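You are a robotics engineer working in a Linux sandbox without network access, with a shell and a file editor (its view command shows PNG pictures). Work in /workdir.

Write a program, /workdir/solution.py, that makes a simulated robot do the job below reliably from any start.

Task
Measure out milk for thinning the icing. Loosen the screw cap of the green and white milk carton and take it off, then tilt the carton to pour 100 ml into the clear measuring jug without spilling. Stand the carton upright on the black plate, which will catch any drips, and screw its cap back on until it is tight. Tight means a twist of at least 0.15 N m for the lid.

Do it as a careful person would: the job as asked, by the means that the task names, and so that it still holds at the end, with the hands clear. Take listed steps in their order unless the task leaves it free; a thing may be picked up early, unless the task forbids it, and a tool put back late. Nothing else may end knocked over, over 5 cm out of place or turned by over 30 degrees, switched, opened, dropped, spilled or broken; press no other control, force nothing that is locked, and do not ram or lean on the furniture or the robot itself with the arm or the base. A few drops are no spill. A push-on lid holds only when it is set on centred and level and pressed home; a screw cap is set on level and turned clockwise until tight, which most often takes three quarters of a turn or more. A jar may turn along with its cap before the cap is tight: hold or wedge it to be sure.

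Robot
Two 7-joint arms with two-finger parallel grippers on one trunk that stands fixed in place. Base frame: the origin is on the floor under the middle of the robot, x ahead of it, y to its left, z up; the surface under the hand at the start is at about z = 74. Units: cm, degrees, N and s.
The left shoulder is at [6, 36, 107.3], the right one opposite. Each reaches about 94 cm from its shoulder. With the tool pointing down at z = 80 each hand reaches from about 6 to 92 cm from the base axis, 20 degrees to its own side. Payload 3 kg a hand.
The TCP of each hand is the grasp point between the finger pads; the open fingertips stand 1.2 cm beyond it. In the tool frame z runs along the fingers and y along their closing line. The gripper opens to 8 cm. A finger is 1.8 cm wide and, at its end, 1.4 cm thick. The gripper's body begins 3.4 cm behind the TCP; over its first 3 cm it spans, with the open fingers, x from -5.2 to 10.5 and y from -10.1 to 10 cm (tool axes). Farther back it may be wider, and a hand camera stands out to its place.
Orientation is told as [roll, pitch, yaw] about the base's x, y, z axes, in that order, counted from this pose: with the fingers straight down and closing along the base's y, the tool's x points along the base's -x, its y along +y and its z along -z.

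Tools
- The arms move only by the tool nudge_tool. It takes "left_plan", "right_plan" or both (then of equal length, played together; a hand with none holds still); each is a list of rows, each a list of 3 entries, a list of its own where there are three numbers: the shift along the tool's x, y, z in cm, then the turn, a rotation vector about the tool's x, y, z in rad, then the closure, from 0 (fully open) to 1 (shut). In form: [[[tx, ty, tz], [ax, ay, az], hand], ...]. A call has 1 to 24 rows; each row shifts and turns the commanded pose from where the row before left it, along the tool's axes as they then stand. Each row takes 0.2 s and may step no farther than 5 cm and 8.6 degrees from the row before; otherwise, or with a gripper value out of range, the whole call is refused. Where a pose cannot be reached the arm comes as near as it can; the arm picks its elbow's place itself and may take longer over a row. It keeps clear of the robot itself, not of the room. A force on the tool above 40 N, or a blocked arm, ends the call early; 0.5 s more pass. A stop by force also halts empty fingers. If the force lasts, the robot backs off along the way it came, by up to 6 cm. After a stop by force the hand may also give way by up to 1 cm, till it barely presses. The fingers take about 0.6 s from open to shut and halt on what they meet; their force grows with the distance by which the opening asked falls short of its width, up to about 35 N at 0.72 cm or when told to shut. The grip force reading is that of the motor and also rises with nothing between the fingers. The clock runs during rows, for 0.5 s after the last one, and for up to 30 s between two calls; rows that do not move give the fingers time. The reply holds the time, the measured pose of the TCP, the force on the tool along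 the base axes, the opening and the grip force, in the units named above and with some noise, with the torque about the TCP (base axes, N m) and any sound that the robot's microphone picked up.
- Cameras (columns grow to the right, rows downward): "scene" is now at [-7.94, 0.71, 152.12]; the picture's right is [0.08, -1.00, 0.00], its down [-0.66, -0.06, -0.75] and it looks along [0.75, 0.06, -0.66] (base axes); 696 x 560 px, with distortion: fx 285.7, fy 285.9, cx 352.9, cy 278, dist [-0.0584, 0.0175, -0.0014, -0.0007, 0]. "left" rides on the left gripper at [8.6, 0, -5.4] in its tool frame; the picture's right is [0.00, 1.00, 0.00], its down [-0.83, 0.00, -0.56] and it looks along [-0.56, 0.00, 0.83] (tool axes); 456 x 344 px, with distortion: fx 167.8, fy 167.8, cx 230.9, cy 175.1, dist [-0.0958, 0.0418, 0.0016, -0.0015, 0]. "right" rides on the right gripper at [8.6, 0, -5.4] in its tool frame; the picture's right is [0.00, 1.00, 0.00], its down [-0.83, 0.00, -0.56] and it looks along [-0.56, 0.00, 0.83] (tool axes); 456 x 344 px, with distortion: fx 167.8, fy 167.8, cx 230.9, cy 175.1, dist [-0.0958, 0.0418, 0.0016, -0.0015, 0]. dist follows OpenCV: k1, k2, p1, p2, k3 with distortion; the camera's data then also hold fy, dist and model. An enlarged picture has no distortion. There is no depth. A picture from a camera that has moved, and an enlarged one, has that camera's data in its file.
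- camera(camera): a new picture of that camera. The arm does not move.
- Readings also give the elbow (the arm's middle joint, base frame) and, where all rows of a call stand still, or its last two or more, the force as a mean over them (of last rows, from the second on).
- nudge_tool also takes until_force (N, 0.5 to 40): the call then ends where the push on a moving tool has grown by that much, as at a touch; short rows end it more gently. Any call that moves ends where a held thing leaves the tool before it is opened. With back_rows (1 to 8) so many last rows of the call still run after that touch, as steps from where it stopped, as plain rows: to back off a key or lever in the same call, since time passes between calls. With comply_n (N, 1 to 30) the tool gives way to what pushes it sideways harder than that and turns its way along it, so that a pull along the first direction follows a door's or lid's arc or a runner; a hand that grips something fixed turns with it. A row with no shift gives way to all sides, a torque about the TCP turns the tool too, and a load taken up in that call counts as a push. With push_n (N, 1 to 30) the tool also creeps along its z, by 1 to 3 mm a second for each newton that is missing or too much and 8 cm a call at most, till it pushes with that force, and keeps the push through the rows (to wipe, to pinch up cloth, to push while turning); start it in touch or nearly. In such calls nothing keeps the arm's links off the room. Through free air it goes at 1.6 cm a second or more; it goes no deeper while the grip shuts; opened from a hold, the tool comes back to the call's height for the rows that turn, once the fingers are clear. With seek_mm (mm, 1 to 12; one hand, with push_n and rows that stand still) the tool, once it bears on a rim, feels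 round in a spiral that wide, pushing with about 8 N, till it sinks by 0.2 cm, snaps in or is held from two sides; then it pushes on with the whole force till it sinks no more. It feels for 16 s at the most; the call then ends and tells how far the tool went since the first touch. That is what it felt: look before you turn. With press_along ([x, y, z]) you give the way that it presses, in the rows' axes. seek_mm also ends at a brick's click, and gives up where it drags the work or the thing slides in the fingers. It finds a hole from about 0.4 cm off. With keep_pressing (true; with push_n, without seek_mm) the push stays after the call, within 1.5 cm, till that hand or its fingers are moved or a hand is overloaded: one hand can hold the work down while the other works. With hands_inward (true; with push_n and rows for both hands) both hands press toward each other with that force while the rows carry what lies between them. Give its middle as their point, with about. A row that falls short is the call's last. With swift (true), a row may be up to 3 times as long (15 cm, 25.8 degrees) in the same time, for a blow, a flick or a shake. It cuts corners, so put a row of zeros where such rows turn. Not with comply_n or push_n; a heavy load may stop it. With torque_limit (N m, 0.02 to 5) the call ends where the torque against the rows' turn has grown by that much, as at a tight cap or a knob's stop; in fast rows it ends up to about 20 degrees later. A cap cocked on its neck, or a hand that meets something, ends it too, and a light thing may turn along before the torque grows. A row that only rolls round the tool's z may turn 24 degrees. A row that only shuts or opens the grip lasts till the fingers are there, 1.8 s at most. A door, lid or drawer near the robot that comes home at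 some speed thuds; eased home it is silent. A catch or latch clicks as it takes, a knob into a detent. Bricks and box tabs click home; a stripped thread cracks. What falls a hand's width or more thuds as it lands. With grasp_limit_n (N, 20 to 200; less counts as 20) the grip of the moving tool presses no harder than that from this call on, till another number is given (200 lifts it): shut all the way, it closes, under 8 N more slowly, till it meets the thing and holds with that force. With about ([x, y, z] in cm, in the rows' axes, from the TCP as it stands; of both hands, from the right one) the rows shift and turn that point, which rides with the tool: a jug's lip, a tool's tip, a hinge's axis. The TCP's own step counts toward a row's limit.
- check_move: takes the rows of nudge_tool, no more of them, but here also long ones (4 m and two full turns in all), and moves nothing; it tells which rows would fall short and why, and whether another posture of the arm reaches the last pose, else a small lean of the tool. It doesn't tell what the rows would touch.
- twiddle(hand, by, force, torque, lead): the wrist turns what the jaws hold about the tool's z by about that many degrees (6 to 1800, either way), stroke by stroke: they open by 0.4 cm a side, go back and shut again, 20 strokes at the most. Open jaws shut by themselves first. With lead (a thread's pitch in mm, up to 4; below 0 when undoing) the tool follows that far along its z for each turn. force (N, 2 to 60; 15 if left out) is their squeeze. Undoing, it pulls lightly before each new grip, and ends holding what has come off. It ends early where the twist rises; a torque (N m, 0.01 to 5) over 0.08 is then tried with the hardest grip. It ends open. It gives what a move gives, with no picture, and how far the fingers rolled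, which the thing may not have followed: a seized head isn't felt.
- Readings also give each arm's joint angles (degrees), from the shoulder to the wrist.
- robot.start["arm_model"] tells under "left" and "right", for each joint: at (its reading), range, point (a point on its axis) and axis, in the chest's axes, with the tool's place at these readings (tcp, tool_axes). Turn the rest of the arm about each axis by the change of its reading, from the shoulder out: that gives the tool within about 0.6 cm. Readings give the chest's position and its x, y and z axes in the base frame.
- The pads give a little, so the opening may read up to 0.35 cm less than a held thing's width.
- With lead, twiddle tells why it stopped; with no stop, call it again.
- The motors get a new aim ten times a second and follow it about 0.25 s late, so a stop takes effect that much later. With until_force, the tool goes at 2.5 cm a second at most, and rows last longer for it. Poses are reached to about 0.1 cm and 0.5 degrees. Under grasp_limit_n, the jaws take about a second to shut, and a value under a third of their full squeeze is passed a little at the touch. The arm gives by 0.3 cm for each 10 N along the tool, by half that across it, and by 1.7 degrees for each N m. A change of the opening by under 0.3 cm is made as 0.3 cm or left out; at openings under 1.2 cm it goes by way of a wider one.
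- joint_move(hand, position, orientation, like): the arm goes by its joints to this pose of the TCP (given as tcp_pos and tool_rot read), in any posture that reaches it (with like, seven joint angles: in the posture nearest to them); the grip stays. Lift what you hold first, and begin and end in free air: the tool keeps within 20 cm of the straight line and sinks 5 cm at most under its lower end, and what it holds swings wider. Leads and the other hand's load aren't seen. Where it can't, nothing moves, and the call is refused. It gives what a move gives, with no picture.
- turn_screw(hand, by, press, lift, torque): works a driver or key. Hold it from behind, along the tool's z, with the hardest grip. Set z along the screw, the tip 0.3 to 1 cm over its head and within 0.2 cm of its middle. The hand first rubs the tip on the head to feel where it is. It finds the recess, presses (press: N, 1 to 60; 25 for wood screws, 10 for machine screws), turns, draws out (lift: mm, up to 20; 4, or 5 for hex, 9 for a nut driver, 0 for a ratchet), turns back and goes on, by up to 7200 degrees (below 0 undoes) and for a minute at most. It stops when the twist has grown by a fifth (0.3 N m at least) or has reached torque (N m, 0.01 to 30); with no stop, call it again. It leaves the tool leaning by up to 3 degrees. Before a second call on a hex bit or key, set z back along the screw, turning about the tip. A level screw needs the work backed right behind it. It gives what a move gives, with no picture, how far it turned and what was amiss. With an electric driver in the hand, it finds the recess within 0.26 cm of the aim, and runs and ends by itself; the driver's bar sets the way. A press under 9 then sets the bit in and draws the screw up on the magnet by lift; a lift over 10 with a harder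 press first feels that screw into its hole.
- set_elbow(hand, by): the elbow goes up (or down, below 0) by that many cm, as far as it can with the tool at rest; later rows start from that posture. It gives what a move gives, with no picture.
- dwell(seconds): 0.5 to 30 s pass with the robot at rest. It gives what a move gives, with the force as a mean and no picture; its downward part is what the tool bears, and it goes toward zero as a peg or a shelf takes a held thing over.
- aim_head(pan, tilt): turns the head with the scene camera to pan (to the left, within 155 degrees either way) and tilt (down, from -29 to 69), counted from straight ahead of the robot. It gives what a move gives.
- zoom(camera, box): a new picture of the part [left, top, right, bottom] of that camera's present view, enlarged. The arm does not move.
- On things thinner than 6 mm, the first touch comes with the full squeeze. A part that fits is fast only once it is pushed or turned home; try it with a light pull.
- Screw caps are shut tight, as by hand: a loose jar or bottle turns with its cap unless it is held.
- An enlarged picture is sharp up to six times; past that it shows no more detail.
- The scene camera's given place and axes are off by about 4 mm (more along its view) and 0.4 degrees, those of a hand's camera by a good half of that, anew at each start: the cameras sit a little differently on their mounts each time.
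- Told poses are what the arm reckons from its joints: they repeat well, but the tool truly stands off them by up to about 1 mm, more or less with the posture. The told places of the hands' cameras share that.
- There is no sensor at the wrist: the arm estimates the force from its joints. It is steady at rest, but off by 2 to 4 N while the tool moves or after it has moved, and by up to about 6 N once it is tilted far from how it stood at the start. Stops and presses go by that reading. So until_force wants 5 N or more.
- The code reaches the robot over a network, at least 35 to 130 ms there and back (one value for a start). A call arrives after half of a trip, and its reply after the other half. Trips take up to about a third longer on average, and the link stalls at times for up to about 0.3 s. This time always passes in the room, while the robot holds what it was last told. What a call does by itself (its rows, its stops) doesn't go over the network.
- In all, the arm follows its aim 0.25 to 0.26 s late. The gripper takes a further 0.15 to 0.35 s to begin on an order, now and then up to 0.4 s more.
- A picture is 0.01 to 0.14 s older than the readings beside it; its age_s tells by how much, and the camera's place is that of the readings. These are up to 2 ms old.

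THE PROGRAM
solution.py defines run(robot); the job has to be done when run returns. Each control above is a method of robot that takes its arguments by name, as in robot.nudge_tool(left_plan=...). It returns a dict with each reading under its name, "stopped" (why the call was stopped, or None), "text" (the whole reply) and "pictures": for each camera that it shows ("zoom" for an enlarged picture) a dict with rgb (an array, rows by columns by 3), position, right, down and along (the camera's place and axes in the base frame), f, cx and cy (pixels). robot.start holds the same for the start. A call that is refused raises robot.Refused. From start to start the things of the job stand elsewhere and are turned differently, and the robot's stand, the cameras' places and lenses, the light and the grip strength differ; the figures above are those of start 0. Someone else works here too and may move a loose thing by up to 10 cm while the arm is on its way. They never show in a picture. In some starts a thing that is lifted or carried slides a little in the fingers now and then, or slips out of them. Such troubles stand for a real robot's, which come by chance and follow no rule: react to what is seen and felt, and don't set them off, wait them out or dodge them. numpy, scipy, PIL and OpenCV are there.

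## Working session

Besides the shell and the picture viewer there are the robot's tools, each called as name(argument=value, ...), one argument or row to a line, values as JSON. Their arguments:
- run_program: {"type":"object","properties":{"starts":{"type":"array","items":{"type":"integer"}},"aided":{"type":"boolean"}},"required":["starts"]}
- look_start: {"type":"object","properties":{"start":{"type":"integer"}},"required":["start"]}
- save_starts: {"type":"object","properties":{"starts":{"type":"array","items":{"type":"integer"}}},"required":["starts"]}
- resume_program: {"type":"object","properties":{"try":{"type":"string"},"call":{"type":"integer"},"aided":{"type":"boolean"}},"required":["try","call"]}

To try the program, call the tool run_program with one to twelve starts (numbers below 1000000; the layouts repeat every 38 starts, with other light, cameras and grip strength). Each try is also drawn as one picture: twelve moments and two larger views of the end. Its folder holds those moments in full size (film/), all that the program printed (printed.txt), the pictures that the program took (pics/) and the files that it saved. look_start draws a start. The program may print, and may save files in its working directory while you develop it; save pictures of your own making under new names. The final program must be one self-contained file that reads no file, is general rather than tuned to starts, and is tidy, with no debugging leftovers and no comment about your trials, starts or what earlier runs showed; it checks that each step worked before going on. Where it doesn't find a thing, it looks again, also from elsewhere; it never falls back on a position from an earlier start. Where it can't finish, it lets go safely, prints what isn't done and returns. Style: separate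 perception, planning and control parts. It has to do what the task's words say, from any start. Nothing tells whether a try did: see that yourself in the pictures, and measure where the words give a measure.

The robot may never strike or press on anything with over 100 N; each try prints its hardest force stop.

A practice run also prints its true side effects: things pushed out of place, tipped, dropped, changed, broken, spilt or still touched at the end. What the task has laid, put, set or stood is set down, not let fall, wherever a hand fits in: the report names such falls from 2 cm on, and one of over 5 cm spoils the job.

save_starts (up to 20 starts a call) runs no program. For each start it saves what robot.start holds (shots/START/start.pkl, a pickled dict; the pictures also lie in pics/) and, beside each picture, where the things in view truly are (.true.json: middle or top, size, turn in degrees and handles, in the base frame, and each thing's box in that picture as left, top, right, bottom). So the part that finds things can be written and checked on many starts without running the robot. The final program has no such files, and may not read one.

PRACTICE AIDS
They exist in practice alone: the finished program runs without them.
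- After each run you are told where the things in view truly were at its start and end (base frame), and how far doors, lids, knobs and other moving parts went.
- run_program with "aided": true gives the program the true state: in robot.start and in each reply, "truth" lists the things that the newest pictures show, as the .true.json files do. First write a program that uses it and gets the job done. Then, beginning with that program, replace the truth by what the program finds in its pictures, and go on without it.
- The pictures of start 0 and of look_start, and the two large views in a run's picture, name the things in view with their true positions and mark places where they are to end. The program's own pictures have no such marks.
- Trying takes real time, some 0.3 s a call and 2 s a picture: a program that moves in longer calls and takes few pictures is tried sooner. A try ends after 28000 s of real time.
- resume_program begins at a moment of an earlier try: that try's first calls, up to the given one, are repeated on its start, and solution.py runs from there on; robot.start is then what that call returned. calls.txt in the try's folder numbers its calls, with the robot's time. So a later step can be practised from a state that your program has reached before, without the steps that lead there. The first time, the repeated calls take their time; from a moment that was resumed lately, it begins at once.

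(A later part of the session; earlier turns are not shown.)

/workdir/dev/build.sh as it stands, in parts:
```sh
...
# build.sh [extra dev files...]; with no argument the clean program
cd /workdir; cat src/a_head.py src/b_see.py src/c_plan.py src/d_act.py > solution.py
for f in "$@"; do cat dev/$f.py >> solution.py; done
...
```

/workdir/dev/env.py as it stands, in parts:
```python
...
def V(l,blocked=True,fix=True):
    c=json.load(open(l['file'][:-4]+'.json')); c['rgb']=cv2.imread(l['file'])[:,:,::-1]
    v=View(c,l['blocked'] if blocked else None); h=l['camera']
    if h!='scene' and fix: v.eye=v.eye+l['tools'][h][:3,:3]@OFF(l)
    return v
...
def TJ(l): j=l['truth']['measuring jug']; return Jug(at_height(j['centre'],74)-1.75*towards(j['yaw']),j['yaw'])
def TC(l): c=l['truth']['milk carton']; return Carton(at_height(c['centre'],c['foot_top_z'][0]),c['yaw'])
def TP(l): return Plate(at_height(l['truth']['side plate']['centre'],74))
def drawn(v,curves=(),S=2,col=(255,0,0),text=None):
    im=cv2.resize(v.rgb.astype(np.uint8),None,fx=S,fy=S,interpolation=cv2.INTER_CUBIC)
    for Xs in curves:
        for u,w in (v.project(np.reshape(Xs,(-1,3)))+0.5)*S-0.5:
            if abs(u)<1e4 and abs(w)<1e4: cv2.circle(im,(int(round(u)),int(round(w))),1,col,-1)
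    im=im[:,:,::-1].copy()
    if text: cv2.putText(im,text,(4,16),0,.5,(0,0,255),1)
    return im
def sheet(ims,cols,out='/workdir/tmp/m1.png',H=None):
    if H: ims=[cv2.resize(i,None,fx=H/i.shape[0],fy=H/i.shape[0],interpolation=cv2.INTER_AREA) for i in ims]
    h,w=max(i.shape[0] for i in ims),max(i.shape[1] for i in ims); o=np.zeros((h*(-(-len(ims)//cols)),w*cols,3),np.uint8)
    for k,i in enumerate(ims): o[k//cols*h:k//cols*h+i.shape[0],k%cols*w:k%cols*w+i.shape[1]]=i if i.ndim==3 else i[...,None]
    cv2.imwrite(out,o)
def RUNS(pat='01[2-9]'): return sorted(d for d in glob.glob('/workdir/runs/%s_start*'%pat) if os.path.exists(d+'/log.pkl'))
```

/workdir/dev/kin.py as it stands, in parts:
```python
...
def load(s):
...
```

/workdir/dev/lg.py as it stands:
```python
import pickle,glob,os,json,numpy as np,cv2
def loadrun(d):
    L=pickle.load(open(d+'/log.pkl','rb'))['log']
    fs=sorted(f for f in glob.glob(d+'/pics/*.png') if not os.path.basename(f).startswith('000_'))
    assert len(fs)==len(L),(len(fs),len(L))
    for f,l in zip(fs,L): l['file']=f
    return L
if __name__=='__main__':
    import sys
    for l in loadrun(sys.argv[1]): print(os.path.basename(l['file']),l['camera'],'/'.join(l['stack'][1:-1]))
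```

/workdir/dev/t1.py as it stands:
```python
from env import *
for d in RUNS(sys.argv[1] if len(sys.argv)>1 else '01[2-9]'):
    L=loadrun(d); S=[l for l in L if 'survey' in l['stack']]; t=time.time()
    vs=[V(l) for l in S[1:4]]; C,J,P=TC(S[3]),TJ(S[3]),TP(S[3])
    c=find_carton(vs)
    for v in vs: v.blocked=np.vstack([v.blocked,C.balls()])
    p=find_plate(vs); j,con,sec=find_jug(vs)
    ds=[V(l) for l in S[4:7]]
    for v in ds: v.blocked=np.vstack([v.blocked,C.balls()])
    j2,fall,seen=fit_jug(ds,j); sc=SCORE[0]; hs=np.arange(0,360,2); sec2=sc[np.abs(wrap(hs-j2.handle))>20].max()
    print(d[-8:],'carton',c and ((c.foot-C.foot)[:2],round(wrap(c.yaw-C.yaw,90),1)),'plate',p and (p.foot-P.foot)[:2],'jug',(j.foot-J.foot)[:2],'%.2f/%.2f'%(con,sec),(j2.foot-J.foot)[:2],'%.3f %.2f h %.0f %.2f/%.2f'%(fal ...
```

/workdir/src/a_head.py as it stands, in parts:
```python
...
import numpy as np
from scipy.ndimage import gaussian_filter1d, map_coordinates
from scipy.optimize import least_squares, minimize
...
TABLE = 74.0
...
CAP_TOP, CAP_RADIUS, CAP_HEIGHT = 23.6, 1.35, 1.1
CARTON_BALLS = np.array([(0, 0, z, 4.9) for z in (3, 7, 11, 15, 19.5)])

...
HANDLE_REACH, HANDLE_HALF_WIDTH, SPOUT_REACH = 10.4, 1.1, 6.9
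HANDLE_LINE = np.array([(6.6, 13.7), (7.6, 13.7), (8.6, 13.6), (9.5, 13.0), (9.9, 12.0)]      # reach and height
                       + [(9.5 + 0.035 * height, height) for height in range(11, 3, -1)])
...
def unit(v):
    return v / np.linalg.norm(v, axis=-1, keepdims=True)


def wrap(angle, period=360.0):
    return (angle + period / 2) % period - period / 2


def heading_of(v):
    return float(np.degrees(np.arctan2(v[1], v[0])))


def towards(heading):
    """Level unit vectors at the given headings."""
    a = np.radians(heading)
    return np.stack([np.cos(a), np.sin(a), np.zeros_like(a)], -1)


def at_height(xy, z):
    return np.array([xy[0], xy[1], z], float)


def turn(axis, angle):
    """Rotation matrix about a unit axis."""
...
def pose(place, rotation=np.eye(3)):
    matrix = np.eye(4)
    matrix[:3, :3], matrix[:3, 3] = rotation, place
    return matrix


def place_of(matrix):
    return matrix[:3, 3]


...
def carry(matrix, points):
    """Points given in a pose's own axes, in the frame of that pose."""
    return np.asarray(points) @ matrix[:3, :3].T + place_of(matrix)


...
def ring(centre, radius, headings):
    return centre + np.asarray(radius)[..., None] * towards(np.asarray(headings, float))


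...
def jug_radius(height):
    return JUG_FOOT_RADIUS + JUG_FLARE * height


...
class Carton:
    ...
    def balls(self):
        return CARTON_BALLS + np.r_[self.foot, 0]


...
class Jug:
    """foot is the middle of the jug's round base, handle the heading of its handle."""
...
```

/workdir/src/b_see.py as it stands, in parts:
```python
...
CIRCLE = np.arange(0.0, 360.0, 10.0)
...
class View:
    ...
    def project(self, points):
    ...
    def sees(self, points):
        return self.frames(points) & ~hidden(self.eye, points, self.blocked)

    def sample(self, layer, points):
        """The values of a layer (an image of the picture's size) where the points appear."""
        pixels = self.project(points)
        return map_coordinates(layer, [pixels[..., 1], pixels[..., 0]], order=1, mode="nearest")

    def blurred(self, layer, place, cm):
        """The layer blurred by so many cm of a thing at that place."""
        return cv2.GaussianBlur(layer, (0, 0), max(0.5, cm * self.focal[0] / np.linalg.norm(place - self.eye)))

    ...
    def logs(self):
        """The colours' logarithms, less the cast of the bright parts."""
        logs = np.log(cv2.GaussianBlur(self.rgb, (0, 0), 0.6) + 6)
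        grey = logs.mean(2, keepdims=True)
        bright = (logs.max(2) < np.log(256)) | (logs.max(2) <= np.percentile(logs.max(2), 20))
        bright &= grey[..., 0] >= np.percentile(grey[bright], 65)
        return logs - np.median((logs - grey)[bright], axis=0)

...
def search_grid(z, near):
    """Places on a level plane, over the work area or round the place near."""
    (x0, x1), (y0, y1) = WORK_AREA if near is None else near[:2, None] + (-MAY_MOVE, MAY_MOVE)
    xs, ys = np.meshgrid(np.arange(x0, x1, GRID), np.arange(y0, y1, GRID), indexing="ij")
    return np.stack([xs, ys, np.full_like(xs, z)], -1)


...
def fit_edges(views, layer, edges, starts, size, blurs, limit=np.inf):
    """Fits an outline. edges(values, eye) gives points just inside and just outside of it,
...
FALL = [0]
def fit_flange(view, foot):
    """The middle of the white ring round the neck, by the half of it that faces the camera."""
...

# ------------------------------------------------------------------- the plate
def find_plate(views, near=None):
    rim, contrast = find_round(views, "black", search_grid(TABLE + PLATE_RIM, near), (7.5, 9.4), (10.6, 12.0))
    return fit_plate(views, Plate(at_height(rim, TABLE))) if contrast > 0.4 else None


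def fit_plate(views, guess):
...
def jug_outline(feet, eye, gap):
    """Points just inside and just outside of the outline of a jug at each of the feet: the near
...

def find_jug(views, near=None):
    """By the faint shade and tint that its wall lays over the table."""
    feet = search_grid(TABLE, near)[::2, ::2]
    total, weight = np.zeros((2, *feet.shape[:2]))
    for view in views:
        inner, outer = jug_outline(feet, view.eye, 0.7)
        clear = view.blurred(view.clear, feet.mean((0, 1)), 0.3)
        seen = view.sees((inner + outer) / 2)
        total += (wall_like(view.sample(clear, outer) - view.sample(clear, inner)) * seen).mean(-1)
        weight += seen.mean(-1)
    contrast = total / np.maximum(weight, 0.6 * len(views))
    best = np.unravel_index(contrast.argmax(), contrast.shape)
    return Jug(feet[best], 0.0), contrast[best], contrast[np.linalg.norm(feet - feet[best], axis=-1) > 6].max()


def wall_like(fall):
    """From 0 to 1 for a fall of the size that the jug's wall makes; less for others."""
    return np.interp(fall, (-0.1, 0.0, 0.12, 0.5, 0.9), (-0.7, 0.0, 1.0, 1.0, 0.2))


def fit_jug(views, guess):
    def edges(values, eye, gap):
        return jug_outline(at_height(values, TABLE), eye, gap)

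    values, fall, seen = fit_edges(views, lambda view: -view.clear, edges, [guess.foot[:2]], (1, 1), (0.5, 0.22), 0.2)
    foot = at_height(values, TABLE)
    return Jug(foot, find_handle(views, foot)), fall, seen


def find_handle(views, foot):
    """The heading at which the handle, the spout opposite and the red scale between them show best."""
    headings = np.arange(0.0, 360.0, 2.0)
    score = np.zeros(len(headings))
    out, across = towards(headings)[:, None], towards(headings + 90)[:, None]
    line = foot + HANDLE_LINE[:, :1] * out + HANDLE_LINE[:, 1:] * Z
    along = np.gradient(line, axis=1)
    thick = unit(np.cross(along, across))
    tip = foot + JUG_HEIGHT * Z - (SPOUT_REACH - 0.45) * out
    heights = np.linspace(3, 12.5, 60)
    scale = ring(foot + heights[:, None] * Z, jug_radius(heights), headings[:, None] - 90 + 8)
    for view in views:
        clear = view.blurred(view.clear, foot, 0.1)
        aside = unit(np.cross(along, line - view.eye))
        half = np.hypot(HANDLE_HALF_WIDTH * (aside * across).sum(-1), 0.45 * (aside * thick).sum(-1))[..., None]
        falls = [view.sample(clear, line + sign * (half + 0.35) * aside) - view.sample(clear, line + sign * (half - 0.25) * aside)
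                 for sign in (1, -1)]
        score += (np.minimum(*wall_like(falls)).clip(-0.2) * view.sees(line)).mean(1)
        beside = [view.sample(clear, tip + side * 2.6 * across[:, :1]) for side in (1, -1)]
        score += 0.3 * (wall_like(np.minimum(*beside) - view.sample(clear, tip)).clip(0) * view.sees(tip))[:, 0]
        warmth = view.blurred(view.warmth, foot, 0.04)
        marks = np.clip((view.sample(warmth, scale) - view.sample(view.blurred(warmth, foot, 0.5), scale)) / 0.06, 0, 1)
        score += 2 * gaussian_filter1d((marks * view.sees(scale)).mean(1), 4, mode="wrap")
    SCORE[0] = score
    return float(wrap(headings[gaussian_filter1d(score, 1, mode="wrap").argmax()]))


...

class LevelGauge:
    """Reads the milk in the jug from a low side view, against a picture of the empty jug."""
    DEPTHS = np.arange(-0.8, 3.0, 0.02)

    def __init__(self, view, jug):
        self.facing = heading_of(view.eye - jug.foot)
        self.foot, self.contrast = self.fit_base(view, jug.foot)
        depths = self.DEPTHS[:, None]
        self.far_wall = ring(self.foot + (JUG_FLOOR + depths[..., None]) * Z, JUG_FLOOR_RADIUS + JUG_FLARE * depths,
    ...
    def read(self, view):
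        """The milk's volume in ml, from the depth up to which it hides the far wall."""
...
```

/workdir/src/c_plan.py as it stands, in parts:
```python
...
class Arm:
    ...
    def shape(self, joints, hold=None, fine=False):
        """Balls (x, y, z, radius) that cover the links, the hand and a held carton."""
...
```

View /workdir/tmp/m1.png

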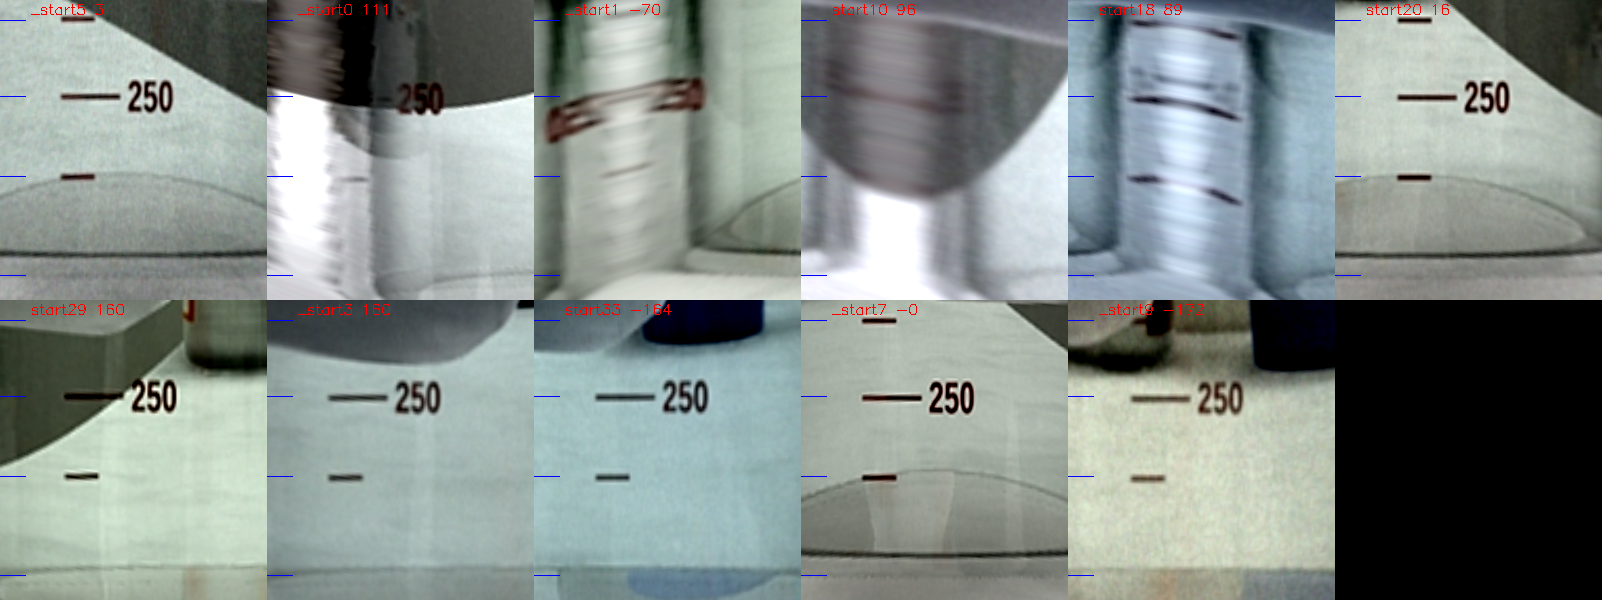

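```bash
cd /workdir; python3 - <<'EOF'
s=open('src/b_see.py').read()
s=s.replace('''# ------------------------------------------------------------------- the plate
''','''# --------------------------------------------------------------------- the cap
def green_outlines(view, place, reach):
    """The outlines, in pixels, of the green patches of about the cap's size within reach of a place."""
    scale = view.focal[0] / np.linalg.norm(place - view.eye)
    mask = (view.logs[..., 1] - view.logs[..., ::2].max(2) > 0.17).astype(np.uint8)
    for outline in cv2.findContours(mask, cv2.RETR_EXTERNAL, cv2.CHAIN_APPROX_NONE)[0]:
        area, pixels = cv2.contourArea(outline), outline[:, 0].astype(float)
        solid = area > 0.8 * cv2.contourArea(cv2.convexHull(outline))
        if solid and 0.8 < area / scale ** 2 < 15 and np.linalg.norm(pixels.mean(0) - view.project(place)) < reach * scale:
            yield pixels


def fit_cap(view, outline, placed, start):
    """Fits the cap's silhouette; placed(values) is its pose, with z toward its closed end.
    Returns the misfit in cm and the values."""
    directions = towards(np.arange(0.0, 360.0, 15.0))[:, :2].T
    extent = (outline @ directions).max(0) + 0.3
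    rims = np.vstack([ring(height * Z, radius, CIRCLE) for radius, height in CAP_PROFILE])

    def misfits(values):
        cap = placed(values)
        return ((view.project(carry(cap, rims)) @ directions).max(0) - extent) * np.linalg.norm(place_of(cap) - view.eye)

    fit = least_squares(lambda values: misfits(values) / view.focal[0], start, loss="soft_l1", f_scale=0.05, x_scale="jac")
    return float(np.sqrt(np.mean(fit.fun ** 2))), fit.x


def cap_in_hand(view, tool):
    """The middle of the held cap in the tool's axes, and its lean; None if it isn't seen there."""
    def placed(values):
        return tool @ pose(values[:3], turn(Y, 180 + values[3]))

    fits = [fit_cap(view, outline, placed, (0, 0, 0.7, 0)) for outline in green_outlines(view, place_of(tool), 2.0)]
    misfit, values = min(fits, key=lambda fit: fit[0], default=(np.inf, None))
    FALL[0] = misfit
    return (values[:3], values[3]) if misfit < 0.1 else None


def neck_shown(view, flange):
    """How much white neck shows between the flange and the cap, at the most."""
    heights = np.arange(0.0, 1.2, 0.01)
    headings = heading_of(view.eye - flange) + np.linspace(-50, 50, 21)
    green = view.sample(view.green, ring(flange + heights[:, None, None] * Z, CAP_RADIUS, headings))
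    return float(np.percentile((green < 0.5).sum(0), 85) * 0.01)


# ------------------------------------------------------------------- the plate
''')
open('src/b_see.py','w').write(s)
s=open('src/a_head.py').read()
s=s.replace("CARTON_BALLS =","CAP_PROFILE = ((1.33, -0.55), (1.33, 0.4), (1.2, 0.55))        # radius and height from its middle\nCARTON_BALLS =",1)
open('src/a_head.py','w').write(s)
EOF
cat > dev/t10.py <<'EOF'
from env import *
for d in RUNS(sys.argv[1] if len(sys.argv)>1 else '01[2-9]'):
    L=loadrun(d); print(d[-8:],end=' ')
    for l in [l for l in L if 'cap_view' in l['stack']]:
        c=l['truth']['lid']; p=carry(np.linalg.inv(l['tools']['left']),c['centre'])
        r=cap_in_hand(V(l),l['tools']['left'])
        print(p,c['tilt'],'->',r and '%s %.1f'%(r[0]-p,r[1]),'%.3f'%FALL[0],end=' | ')
    for l in [l for l in L if 'find_neck' in l['stack']]:
        v=V(l); print('%.2f'%neck_shown(v,fit_flange(v,TC(l).foot)),end=' ')
    print()
EOF
python3 dev/t10.py; grep -A12 -i "true\|lid" runs/013_start9/printed.txt | tail -12 | cut -c1-250; ls runs/013_start9
```

```text
2_start5 [ 0.02 -0.02  0.58] 0 -> [-0.13  0.01 -0.1 ] 0.5 0.022 | [ 0.03 -0.01  0.48] 0 -> [-0.04  0.03 -0.01] 2.6 0.042 | 0.34 0.33 1.20 1.20 
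3_start0 [ 0.02 -0.03  0.59] 0 -> [-0.16  0.06  0.04] 1.5 0.028 | 0.30 0.29 
3_start1 [0.02 0.02 0.55] 0 -> [-0.11 -0.09 -0.05] 2.0 0.022 | 0.32 0.33 
_start10 [0.06 0.04 0.69] 0 -> [-0.09  0.06  0.02] 2.3 0.030 | [-0.02  0.    0.66] 0 -> [0.01 0.06 0.04] 2.9 0.036 | 0.37 0.38 1.20 1.20 
_start15 
_start18 [-0.1   0.02  0.63] 0 -> [0.07 0.08 0.02] 1.8 0.029 | [0.01 0.04 0.89] 0 -> [-0.07  0.    0.05] 1.0 0.022 | 0.29 0.31 1.20 1.20 
3_start2 [ 0.05 -0.    0.6 ] 0 -> [ 0.18  0.03 -0.05] 2.0 0.028 | 0.30 0.27 
_start20 [0.02 0.06 0.7 ] 0 -> [ 0.15 -0.09 -0.02] 2.3 0.027 | [ 0.03 -0.04  0.77] 1 -> [ 0.05 -0.02 -0.1 ] 2.6 0.031 | 0.31 0.29 1.20 1.20 
_start29 [ 0.08 -0.03  0.7 ] 1 -> [0.06 0.05 0.04] 1.3 0.029 | [ 0.09 -0.07  1.01] 0 -> [ 0.08  0.05 -0.19] 2.1 0.026 | 0.32 0.29 1.20 1.20 
3_start3 [ 0.   -0.    0.57] 0 -> [0.12 0.08 0.02] 3.1 0.029 | [0.   0.02 0.86] 0 -> [0.04 0.02 0.02] 1.6 0.028 | 0.33 0.33 1.20 1.20 
_start33 [-0.04 -0.01  0.55] 1 -> [ 0.15  0.16 -0.01] 2.1 0.036 | 0.30 0.31 
3_start7 [-0.01 -0.04  0.54] 1 -> [ 0.21 -0.02 -0.03] 1.9 0.032 | [0.05 0.07 0.5 ] 1 -> [ 0.06 -0.11  0.  ] 1.9 0.034 | 0.29 0.29 1.20 1.20 
3_start9 [-0.01  0.01  0.56] 1 -> [ 0.1  -0.02 -0.09] 1.0 0.026 | 0.34 0.34 
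 212.1 read 106.1 ml tilt 82.94 Fz -11.51
    nudge_tool 213.8 right [59.81, -31.91, 92.09] q [  49   20  -30  146 -133   71   70] F [0.1, -0.9, -11.0] M [0.05, 0.13, 0.22] o 6.84 
 217.4 read 112.3 ml tilt 74.94 Fz -10.88
 217.4 meter_out 112.3 ml at 82.9
    nudge_tool 221.7 right [62.68, -25.66, 87.18] q [  56   35  -30  134 -123   68   12] F [-1.3, -3.7, -9.9] M [-0.05, 0.21, 0.5] o 6.84 
    nudge_tool 223.5 right [63.01, -24.53, 87.04] q [  58   36  -31  132 -121   66   -4] F [-0.9, -1.7, -10.8] M [-0.11, 0.18, 0.32] o 6.84 
    nudge_tool 224.7 right [64.16, -21.78, 86.96] q [  58   37  -30  128 -118   66   -7] F [-1.1, -1.6, -10.2] M [-0.11, 0.04, 0.31] o 6.84 
    nudge_tool 227.5 left [58.69, 1.11, 114.29] q [ 70   5 -47 112  55  57 -93] F [-0.7, 0.1, 1.3] M [0.02, -0.04, 0.0] o 0.0 ['heard: thud', 'stopped in row 10 (left hand): the held thing left the tool; the commanded pose is now the measured one']
!! look_at_plate Trouble('the left arm did not get through: stopped in row 10 (left hand): the held thing left the tool; the commanded pose is now the measured one')
Not done: stand the carton on the plate, screw the cap on tight (the left arm did not get through: stopped in row 10 (left hand): the held thing left the tool; the commanded pose is now the measured one)
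..........................................................................................................................................................................................................................................................
END ['stand the carton on the plate', 'screw the cap on tight'] 112 ml at 82.9 227.5
calls.txt
film
film.png
log.pkl
pics
printed.txt
solution.py
```

```bash
cd /workdir; cat > dev/t11.py <<'EOF'
from env import *
for d in RUNS(sys.argv[1] if len(sys.argv)>1 else '01[2-9]'):
    L=loadrun(d); print(d[-8:],end=' ')
    K=[l for l in L if 'look_at_jug' in l['stack']]
    for a,b in zip(K[::2],K[1::2]):
        J=TJ(a); j,con,sec=find_jug([V(a)],J.foot); j2,fall,seen=fit_jug([V(b)],j)
        print('%.1f %.2f/%.2f >'%(np.linalg.norm(j.foot-J.foot),con,sec),(j2.foot-J.foot)[:2],'%.3f %.2f h%4.0f'%(fall,seen,wrap(j2.handle-J.handle)),end=' | ')
    K=[l for l in L if 'look_at_plate' in l['stack']]
    for a,b in zip(K[::2],K[1::2]):
        P=TP(a); p=find_plate([V(a)],P.foot); p2=p and fit_plate([V(b)],p)
        print('P',p2 and (p2.foot-P.foot)[:2],end=' ')
    print()
L=loadrun('/workdir/runs/013_start29'); S=[l for l in L if 'survey' in l['stack']][4:7]; J=TJ(S[0]); ims=[]
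for l in S+[l for l in L if 'look_at_jug' in l['stack']][1:2]:
    v=V(l); h=find_handle([v],J.foot); sc=SCORE[0]; print(J.handle,h,sc.max(),sc[int(J.handle%360/2)])
    line=lambda h:J.foot+HANDLE_LINE[:,:1]*towards(h)+HANDLE_LINE[:,1:]*Z
    im=drawn(v,[line(J.handle),line(h)],S=1); ims.append(im)
sheet(ims,4,H=340)
EOF
python3 dev/t11.py; python3 dev/t1.py; python3 -c "
import json
for t in json.load(open('/workdir/shots/3/pics/000_scene.true.json')) if 1 else 0: print(t if isinstance(t,str) else (t['name'],t['centre'],t['size']))" | head -50
```

```text
2_start5 0.0 0.97/0.34 > [-0.31  0.02] 0.157 1.00 h  -5 | 0.0 0.78/0.40 > [-0.51  0.03] 0.109 0.93 h  -1 | P [-0.14  0.18] P [-0.25  0.6 ] 
3_start0 1.0 0.91/0.34 > [ 0.12 -0.17] 0.148 1.00 h   1 | 0.0 0.99/0.36 > [ 0.15 -0.16] 0.148 1.00 h   1 | 
3_start1 1.0 0.69/0.35 > [-0.04  0.55] 0.116 1.00 h   0 | 1.0 0.87/0.25 > [0.16 0.24] 0.150 1.00 h   0 | 
_start10 0.0 0.99/0.58 > [ 0.02 -0.26] 0.156 1.00 h   2 | 0.0 1.00/0.48 > [ 0.11 -0.25] 0.158 1.00 h   2 | P [0.   0.23] P [-0.05  0.36] 
_start15 
_start18 0.0 0.85/0.36 > [ 0.33 -0.57] 0.143 1.00 h  15 | 0.0 0.85/0.41 > [ 0.14 -0.26] 0.147 1.00 h  15 | 0.0 0.94/0.41 > [ 0.16 -0.42] 0.146 1.00 h  61 | P [ 0.09 -0.06] P [0.1  0.26] 
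3_start2 0.0 0.98/0.31 > [0.03 0.  ] 0.147 1.00 h   1 | 
_start20 0.0 0.85/0.56 > [-0.05 -0.2 ] 0.149 1.00 h  -4 | 0.0 0.69/0.41 > [-0.4  -0.25] 0.117 0.97 h 118 | P [ 0.1  -0.03] P [0.15 0.21] 
_start29 0.0 0.87/0.34 > [ 0.41 -0.1 ] 0.143 1.00 h   0 | 9.0 0.56/0.46 > [-8.32  0.73] 0.050 0.72 h 164 | P [0.07 0.2 ] P [0.23 0.48] 
3_start3 0.0 0.99/0.45 > [ 0.24 -0.08] 0.152 1.00 h  -2 | 0.0 0.88/0.35 > [ 0.3  -0.17] 0.137 0.72 h  -8 | P [-0.04  0.12] P [0.05 0.35] 
_start33 0.0 0.95/0.39 > [ 0.07 -0.16] 0.155 1.00 h  -4 | 0.0 0.69/0.42 > [0.02 0.25] 0.137 0.93 h   4 | P [-0.18  0.09] P [-0.34  0.8 ] 
3_start7 0.0 0.96/0.35 > [-0.26 -0.32] 0.151 1.00 h  -4 | 0.0 0.73/0.39 > [-0.5  -0.27] 0.114 0.97 h  -2 | P [-0.09 -0.19] P [-0.02  0.26] 
3_start9 0.0 0.90/0.32 > [0.2 0.1] 0.134 1.00 h  -4 | 14.2 0.48/0.46 > [-11.1   -8.33] 0.059 0.68 h  78 | 
-28.0 110.0 0.49782142868408785 -0.17775626555085186
-28.0 -26.0 0.6047461407306867 0.2638452359116994
-28.0 -26.0 0.5715302587128602 0.5715302587128602
-28.0 -24.0 0.6892647784489851 0.08909134815136592
2_start5 carton (array([-0.31,  0.45]), 1.2) plate [-0.35  0.31] jug [-0.51  0.39] 0.72/0.49 [-0.34  0.25] 0.107 1.00 h -3 2.29/0.62 1.2s
3_start0 carton (array([0.18, 0.47]), -0.0) plate [-0.13  0.39] jug [ 0.11 -0.25] 0.77/0.57 [0.19 0.15] 0.108 1.00 h -1 2.08/0.73 1.1s
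3_start1 carton (array([-0.04,  0.06]), 0.5) plate [-0.14  0.23] jug [-0.22 -0.05] 0.68/0.38 [0.02 0.3 ] 0.078 1.00 h 0 2.39/0.67 0.9s
_start10 carton (array([ 0.07, -0.11]), 0.8) plate [-0.24 -0.03] jug [-0.52 -0.14] 0.75/0.49 [ 0.11 -0.42] 0.106 1.00 h 0 2.14/0.71 1.1s
_start15 carton (array([-0.05, -0.04]), -1.5) plate [-0.41 -0.02] jug [ 0.   -0.35] 0.80/0.41 [-0.31 -0.25] 0.133 1.00 h -1 2.36/0.77 0.9s
_start18 carton (array([ 0.17, -0.03]), -2.3) plate [-0.08 -0.01] jug [ 0.41 -0.54] 0.85/0.51 [ 0.26 -0.38] 0.115 1.00 h 113 1.10/1.06 1.0s
3_start2 carton (array([ 0.1 , -0.06]), 0.5) plate [-0.1  -0.12] jug [-0.29 -0.16] 0.77/0.48 [0.02 0.11] 0.117 1.00 h -1 1.53/0.71 0.9s
_start20 carton (array([-0.03,  0.18]), -3.6) plate [-0.19  0.06] jug [-0.23  0.36] 0.82/0.46 [-0.26  0.17] 0.091 1.00 h 0 2.22/0.52 0.9s
_start29 carton (array([ 0.08, -0.02]), -0.2) plate [-0.22  0.09] jug [-0.45 -0.02] 0.68/0.49 [ 0.5  -0.12] 0.087 1.00 h 100 0.78/0.72 1.1s
3_start3 carton (array([0.14, 0.06]), -0.9) plate [-0.18  0.07] jug [-0.25  0.18] 0.82/0.57 [0.18 0.08] 0.117 1.00 h 0 1.76/1.01 0.9s
_start33 carton (array([ 0.13, -0.06]), -2.6) plate [-0.53 -0.14] jug [-0.12 -0.22] 0.79/0.51 [0.08 0.01] 0.123 1.00 h 0 1.49/0.52 1.1s
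3_start7 carton (array([0.2 , 0.27]), -2.2) plate [-0.19 -0.22] jug [-0.33 -0.06] 0.79/0.41 [-0.36  0.08] 0.107 1.00 h -2 2.59/0.63 0.9s
3_start9 carton (array([ 0.96, -0.27]), 4.4) plate [-0.41  0.09] jug [ 0.23 -0.56] 0.72/0.52 [ 0.17 -0.16] 0.105 1.00 h -2 2.11/0.78 0.9s
time_s
things
```

View /workdir/tmp/m1.png

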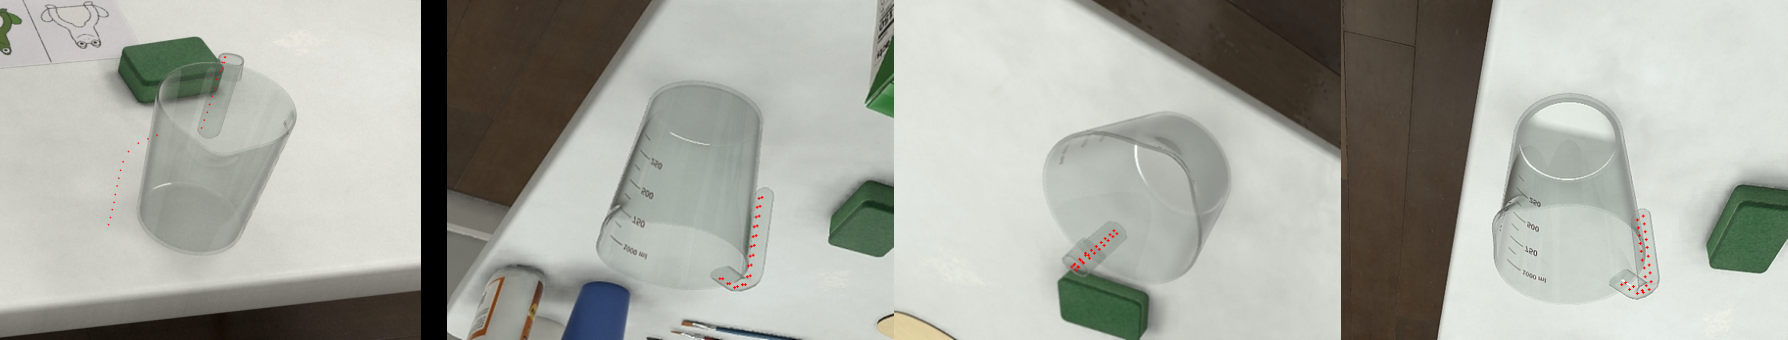

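```bash
cd /workdir; cat > dev/t12.py <<'EOF'
from env import *
ims=[]
for n in (29,9,20,33,18,7):
    L=loadrun('/workdir/runs/013_start%d'%n); a=[l for l in L if 'look_at_jug' in l['stack']][-2]; v=V(a); J=TJ(a)
    i,o=jug_outline(J.foot,v.eye,0.7); m=(i+o)/2
    ims+=[drawn(v,[m[v.sees(m)]],S=1,text=str(n)+str(v.eye))]
sheet(ims,3)
EOF
python3 dev/t12.py; python3 -c "
import json
for t in json.load(open('/workdir/shots/3/pics/000_scene.true.json'))['things']: print(t['name'],t['centre'],t['size'],end='; ')"
```

```text
milk carton [68.1, -20.6, 85.6] [6.9, 6.9, 23.3]; measuring jug [59.0, -36.3, 81.2] [17.3, 12.0, 14.5]; side plate [58.0, 12.6, 75.0] [20.0, 19.7, 2.0]; lid [68.1, -20.6, 97.1] [2.7, 2.7, 1.1]; teaspoon [58.0, 28.5, 74.7] [14.0, 2.9, 1.4]; Traceback (most recent call last):
  File "<string>", line 3, in <module>
    for t in json.load(open('/workdir/shots/3/pics/000_scene.true.json'))['things']: print(t['name'],t['centre'],t['size'],end='; ')
                                                                                                                 ~^^^^^^^^
KeyError: 'size'
```

View /workdir/tmp/m1.png

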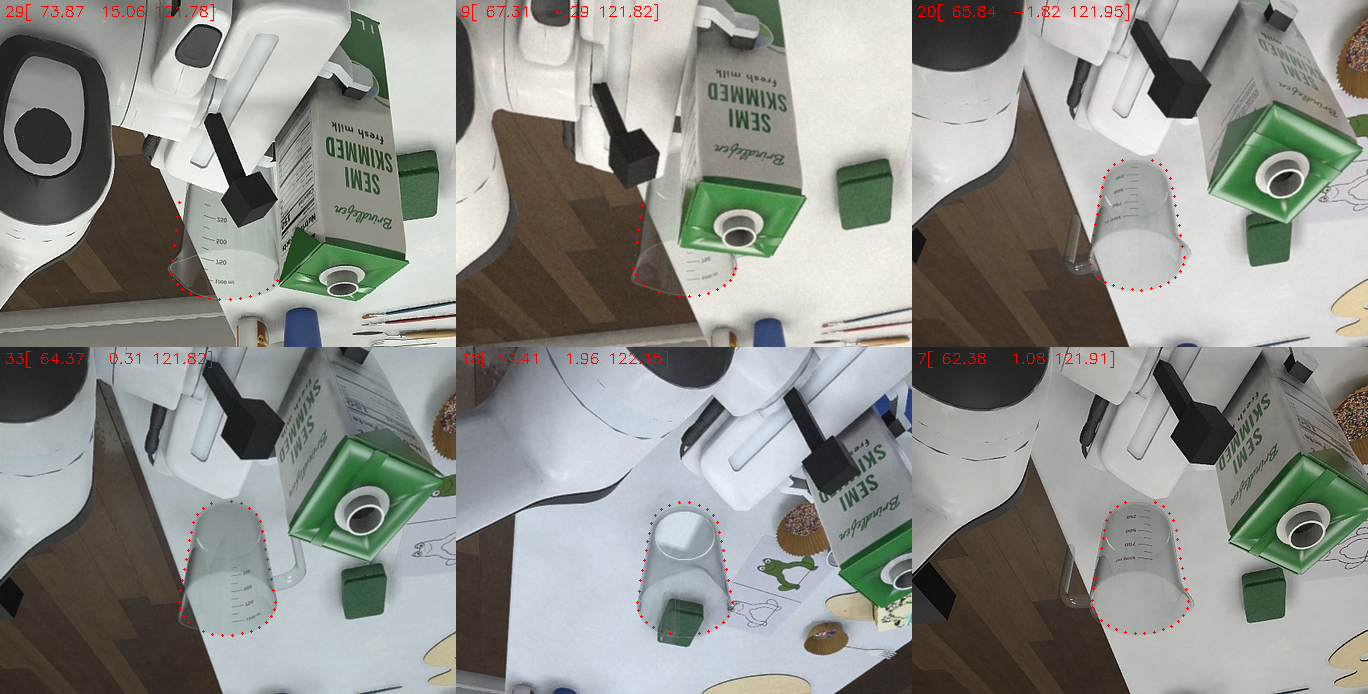

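```bash
cd /workdir; cat > dev/t13.py <<'EOF'
from env import *
for d in RUNS(sys.argv[1] if len(sys.argv)>1 else '01[2-9]'):
    n=int(d.split('start')[1]); L=loadrun(d)
    T0={}
    for f in glob.glob(d+'/pics/000_*.true.json') or glob.glob('/workdir/shots/%d/pics/000_*.true.json'%n):
        for t in json.load(open(f))['things']:
            if 'centre' in t and (t['name'] not in T0): T0[t['name']]=t
    out=[]
    for name in ('milk carton','measuring jug','side plate'):
        last=np.array(T0[name]['centre'])
        for l in L:
            if name not in l['truth']: continue
            c=np.array(l['truth'][name]['centre'])
            if np.linalg.norm(c-last)>0.7: out.append('%s %s at %s t%.0f'%(name,c-last,l['stack'][-4:-1],l['t']))
            last=c
            if name=='milk carton' and l['hold'] is not None: break
    print(d[-8:],out)
EOF
python3 dev/t13.py;  python3 -c "
import json
for t in json.load(open('/workdir/shots/3/pics/000_scene.true.json'))['things']: print(t['name'],t.get('centre',t.get('top')),t.get('size'),end='; ')"
```

```text
2_start5 []
3_start0 []
3_start1 []
_start10 []
_start15 []
_start18 []
3_start2 []
_start20 []
_start29 []
3_start3 []
_start33 []
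3_start7 []
3_start9 []
milk carton [68.1, -20.6, 85.6] [6.9, 6.9, 23.3]; measuring jug [59.0, -36.3, 81.2] [17.3, 12.0, 14.5]; side plate [58.0, 12.6, 75.0] [20.0, 19.7, 2.0]; lid [68.1, -20.6, 97.1] [2.7, 2.7, 1.1]; teaspoon [58.0, 28.5, 74.7] [14.0, 2.9, 1.4]; wiping cloth [79.2, -6.3, 74.1] None; 
```

```bash
cd /workdir; python3 - <<'EOF'
s=open('src/b_see.py').read()
old=s[s.index("def find_jug("):s.index("class LevelGauge:")]
new='''def wall_like(fall):
    """From 0 to 1 for a fall of the size that the jug's wall makes; less for others."""
    return np.interp(fall, (-0.1, 0.0, 0.12, 0.5, 0.9), (-0.7, 0.0, 1.0, 1.0, 0.2))


def find_jug(views, near=None):
    """By the faint shade and tint that its wall lays over the table."""
    feet = search_grid(TABLE, near)[::2, ::2]
    total, weight = np.zeros((2, *feet.shape[:2]))
    for view in views:
        inner, outer = jug_outline(feet, view.eye, 0.7)
        clear = view.blurred(view.clear, feet.mean((0, 1)), 0.3)
        seen = view.sees((inner + outer) / 2) & (view.sample(view.black, outer) < 0.5)
        total += (wall_like(view.sample(clear, outer) - view.sample(clear, inner)) * seen).mean(-1)
        weight += seen.mean(-1)
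    contrast = total / np.maximum(weight, 0.7 * len(views))
    best = np.unravel_index(contrast.argmax(), contrast.shape)
    FALL[:] = contrast[best], contrast[np.linalg.norm(feet - feet[best], axis=-1) > 6].max()
    return Jug(feet[best], 0.0) if contrast[best] > 0.62 else None


def fit_jug(views, guess):
    def edges(values, eye, gap):
        return jug_outline(at_height(values, TABLE), eye, gap)

    def foot_in(views):
        values, fall, seen = fit_edges(views, lambda view: -view.clear, edges, [guess.foot[:2]], (1, 1), (0.5, 0.22), 0.2)
        return at_height(values, TABLE) if fall > 0.06 and seen > 0.5 else None

    foot, headings = foot_in(views), np.arange(0.0, 360.0, 2.0)
    if foot is None:
        return None
    score = np.zeros(len(headings))
    for view in views:
        own = foot_in([view])
        shown = handle_score(view, foot if own is None or np.linalg.norm(own - foot) > 1.5 else own, headings)
        score += maximum_filter1d(shown, 5, mode="wrap") + shown / 4
    SCORE[0] = score
    return Jug(foot, float(wrap(headings[score.argmax()])))


def handle_score(view, foot, headings):
    """How well a band like the handle shows at each heading, and the red scale a quarter turn from it."""
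    out, across = towards(headings)[:, None], towards(headings + 90)[:, None]
    line = foot + HANDLE_LINE[:, :1] * out + HANDLE_LINE[:, 1:] * Z
    along = np.gradient(line, axis=1)
    aside, thick = unit(np.cross(along, line - view.eye)), unit(np.cross(along, across))
    half = np.hypot(HANDLE_HALF_WIDTH * (aside * across).sum(-1), 0.45 * (aside * thick).sum(-1))[..., None]
    clear = view.blurred(view.clear, foot, 0.1)
    falls = [view.sample(clear, line + side * (half + 0.35) * aside) - view.sample(clear, line + side * (half - 0.25) * aside)
             for side in (1, -1)]
    band = (np.minimum(*wall_like(falls)).clip(-0.1) * view.sees(line)).mean(1)
    heights = np.linspace(1.5, 12.5, 110)
    scale = ring(foot + heights[:, None] * Z, jug_radius(heights), headings[:, None] - 95)
    warmth = view.blurred(view.warmth, foot, 0.04)
    red = view.sample(warmth, scale) - gaussian_filter1d(view.sample(warmth, scale), 4, axis=1)
    marks = (np.clip(red / 0.03 - 0.3, 0, 1) * view.sees(scale)).mean(1)
    PARTS.append((band, gaussian_filter1d(marks, 5, mode="wrap")))
    return band + 2 * gaussian_filter1d(marks, 5, mode="wrap")


SCORE = [0]
PARTS = []


'''
open('src/b_see.py','w').write(s.replace(old,new))
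s=open('src/a_head.py').read()
s=s.replace("gaussian_filter1d, map_coordinates","gaussian_filter1d, map_coordinates, maximum_filter1d")
open('src/a_head.py','w').write(s)
EOF
cat > dev/t11.py <<'EOF'
from env import *
hs=np.arange(0,360,2)
def rep(j,J):
    if j is None: return 'None'
    sc=SCORE[0]; return '%s h%4.0f %.2f/%.2f'%((j.foot-J.foot)[:2],wrap(j.handle-J.handle),sc[np.abs(wrap(hs-J.handle))<12].max(),sc[np.abs(wrap(hs-J.handle))>25].max())
for d in RUNS(sys.argv[1] if len(sys.argv)>1 else '01[2-9]'):
    L=loadrun(d); S=[l for l in L if 'survey' in l['stack']]; C,J=TC(S[3]),TJ(S[3]); vs=[V(l) for l in S[1:7]]
    for v in vs: v.blocked=np.vstack([v.blocked,C.balls()])
    j=find_jug(vs[:3]); print(d[-8:],'%.2f/%.2f'%tuple(FALL),end=' '); PARTS.clear(); print(j and rep(fit_jug(vs[3:],j),J),end=' ')
    b,m=np.sum(PARTS,0); print('band %4.0f marks %4.0f'%(wrap(hs[b.argmax()]-J.handle),wrap(hs[m.argmax()]-J.handle)),end=' || ')
    K=[l for l in L if 'look_at_jug' in l['stack']]
    for a,b in zip(K[::2],K[1::2]):
        J=TJ(a); j=find_jug([V(a)],J.foot); print('%.2f/%.2f'%tuple(FALL),j and rep(fit_jug([V(b)],j),J),end=' | ')
    print()
EOF
python3 dev/t11.py
```

```text
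2_start5 0.76/0.47 [-0.34  0.25] h  -1 2.52/0.38 band   -1 marks   13 || 0.97/0.35 [-0.31  0.02] h  -3 0.82/0.10 | 0.95/0.35 [-0.51  0.03] h   1 0.73/0.35 | 
3_start0 0.82/0.56 [0.19 0.15] h   1 2.60/0.39 band    1 marks    9 || 0.91/0.34 [ 0.12 -0.17] h   1 1.22/0.08 | 0.99/0.31 [ 0.15 -0.16] h   1 1.15/0.06 | 
3_start1 0.76/0.37 [0.02 0.3 ] h  -2 1.64/0.29 band   -2 marks   10 || 0.80/0.35 [-0.04  0.55] h   0 1.00/0.24 | 0.87/0.28 [0.16 0.24] h   0 0.82/0.04 | 
_start10 0.78/0.54 [ 0.11 -0.42] h   0 2.49/0.42 band    2 marks    8 || 0.99/0.39 [ 0.02 -0.26] h   2 0.65/0.33 | 1.00/0.36 [ 0.11 -0.25] h   0 0.59/0.31 | 
_start15 0.80/0.46 [-0.31 -0.25] h  -3 3.03/0.27 band   -3 marks   11 || 
_start18 0.87/0.55 [ 0.26 -0.38] h   3 1.18/0.70 band    3 marks    7 || 0.98/0.36 [ 0.33 -0.57] h  15 0.46/0.28 | 0.94/0.41 [ 0.14 -0.26] h  13 0.47/0.31 | 0.96/0.41 [ 0.16 -0.42] h  19 0.41/0.29 | 
3_start2 0.77/0.52 [0.02 0.11] h   3 1.66/0.32 band   -1 marks    5 || 0.98/0.31 [0.03 0.  ] h   1 1.03/0.04 | 
_start20 0.84/0.50 [-0.26  0.17] h  -2 2.33/0.43 band    0 marks   12 || 0.85/0.31 [-0.05 -0.2 ] h  -2 1.07/0.20 | 0.95/0.32 [-0.4  -0.25] h   0 0.53/0.19 | 
_start29 0.74/0.50 [ 0.5  -0.12] h  -2 1.57/0.32 band    0 marks  120 || 0.87/0.31 [ 0.41 -0.1 ] h   0 0.74/0.25 | 0.53/0.36 None | 
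3_start3 0.86/0.58 [0.18 0.08] h  -2 2.26/0.22 band   -2 marks   12 || 0.99/0.43 [ 0.24 -0.08] h   0 0.68/0.13 | 0.88/0.30 [ 0.3  -0.17] h -10 0.68/0.44 | 
_start33 0.83/0.50 [0.08 0.01] h  -2 1.75/0.53 band   -2 marks   14 || 0.95/0.35 [ 0.07 -0.16] h  -6 0.72/0.19 | 0.91/0.29 [0.02 0.25] h   2 0.76/0.41 | 
3_start7 0.85/0.45 [-0.36  0.08] h   0 3.23/0.66 band    0 marks   12 || 0.96/0.28 [-0.26 -0.32] h  -4 0.62/0.08 | 0.90/0.37 [-0.5  -0.27] h  -2 0.92/0.23 | 
3_start9 0.77/0.53 [ 0.17 -0.16] h   0 1.96/0.84 band    0 marks   12 || 0.90/0.38 [0.2 0.1] h  -4 0.74/0.20 | 0.43/0.33 None | 
```

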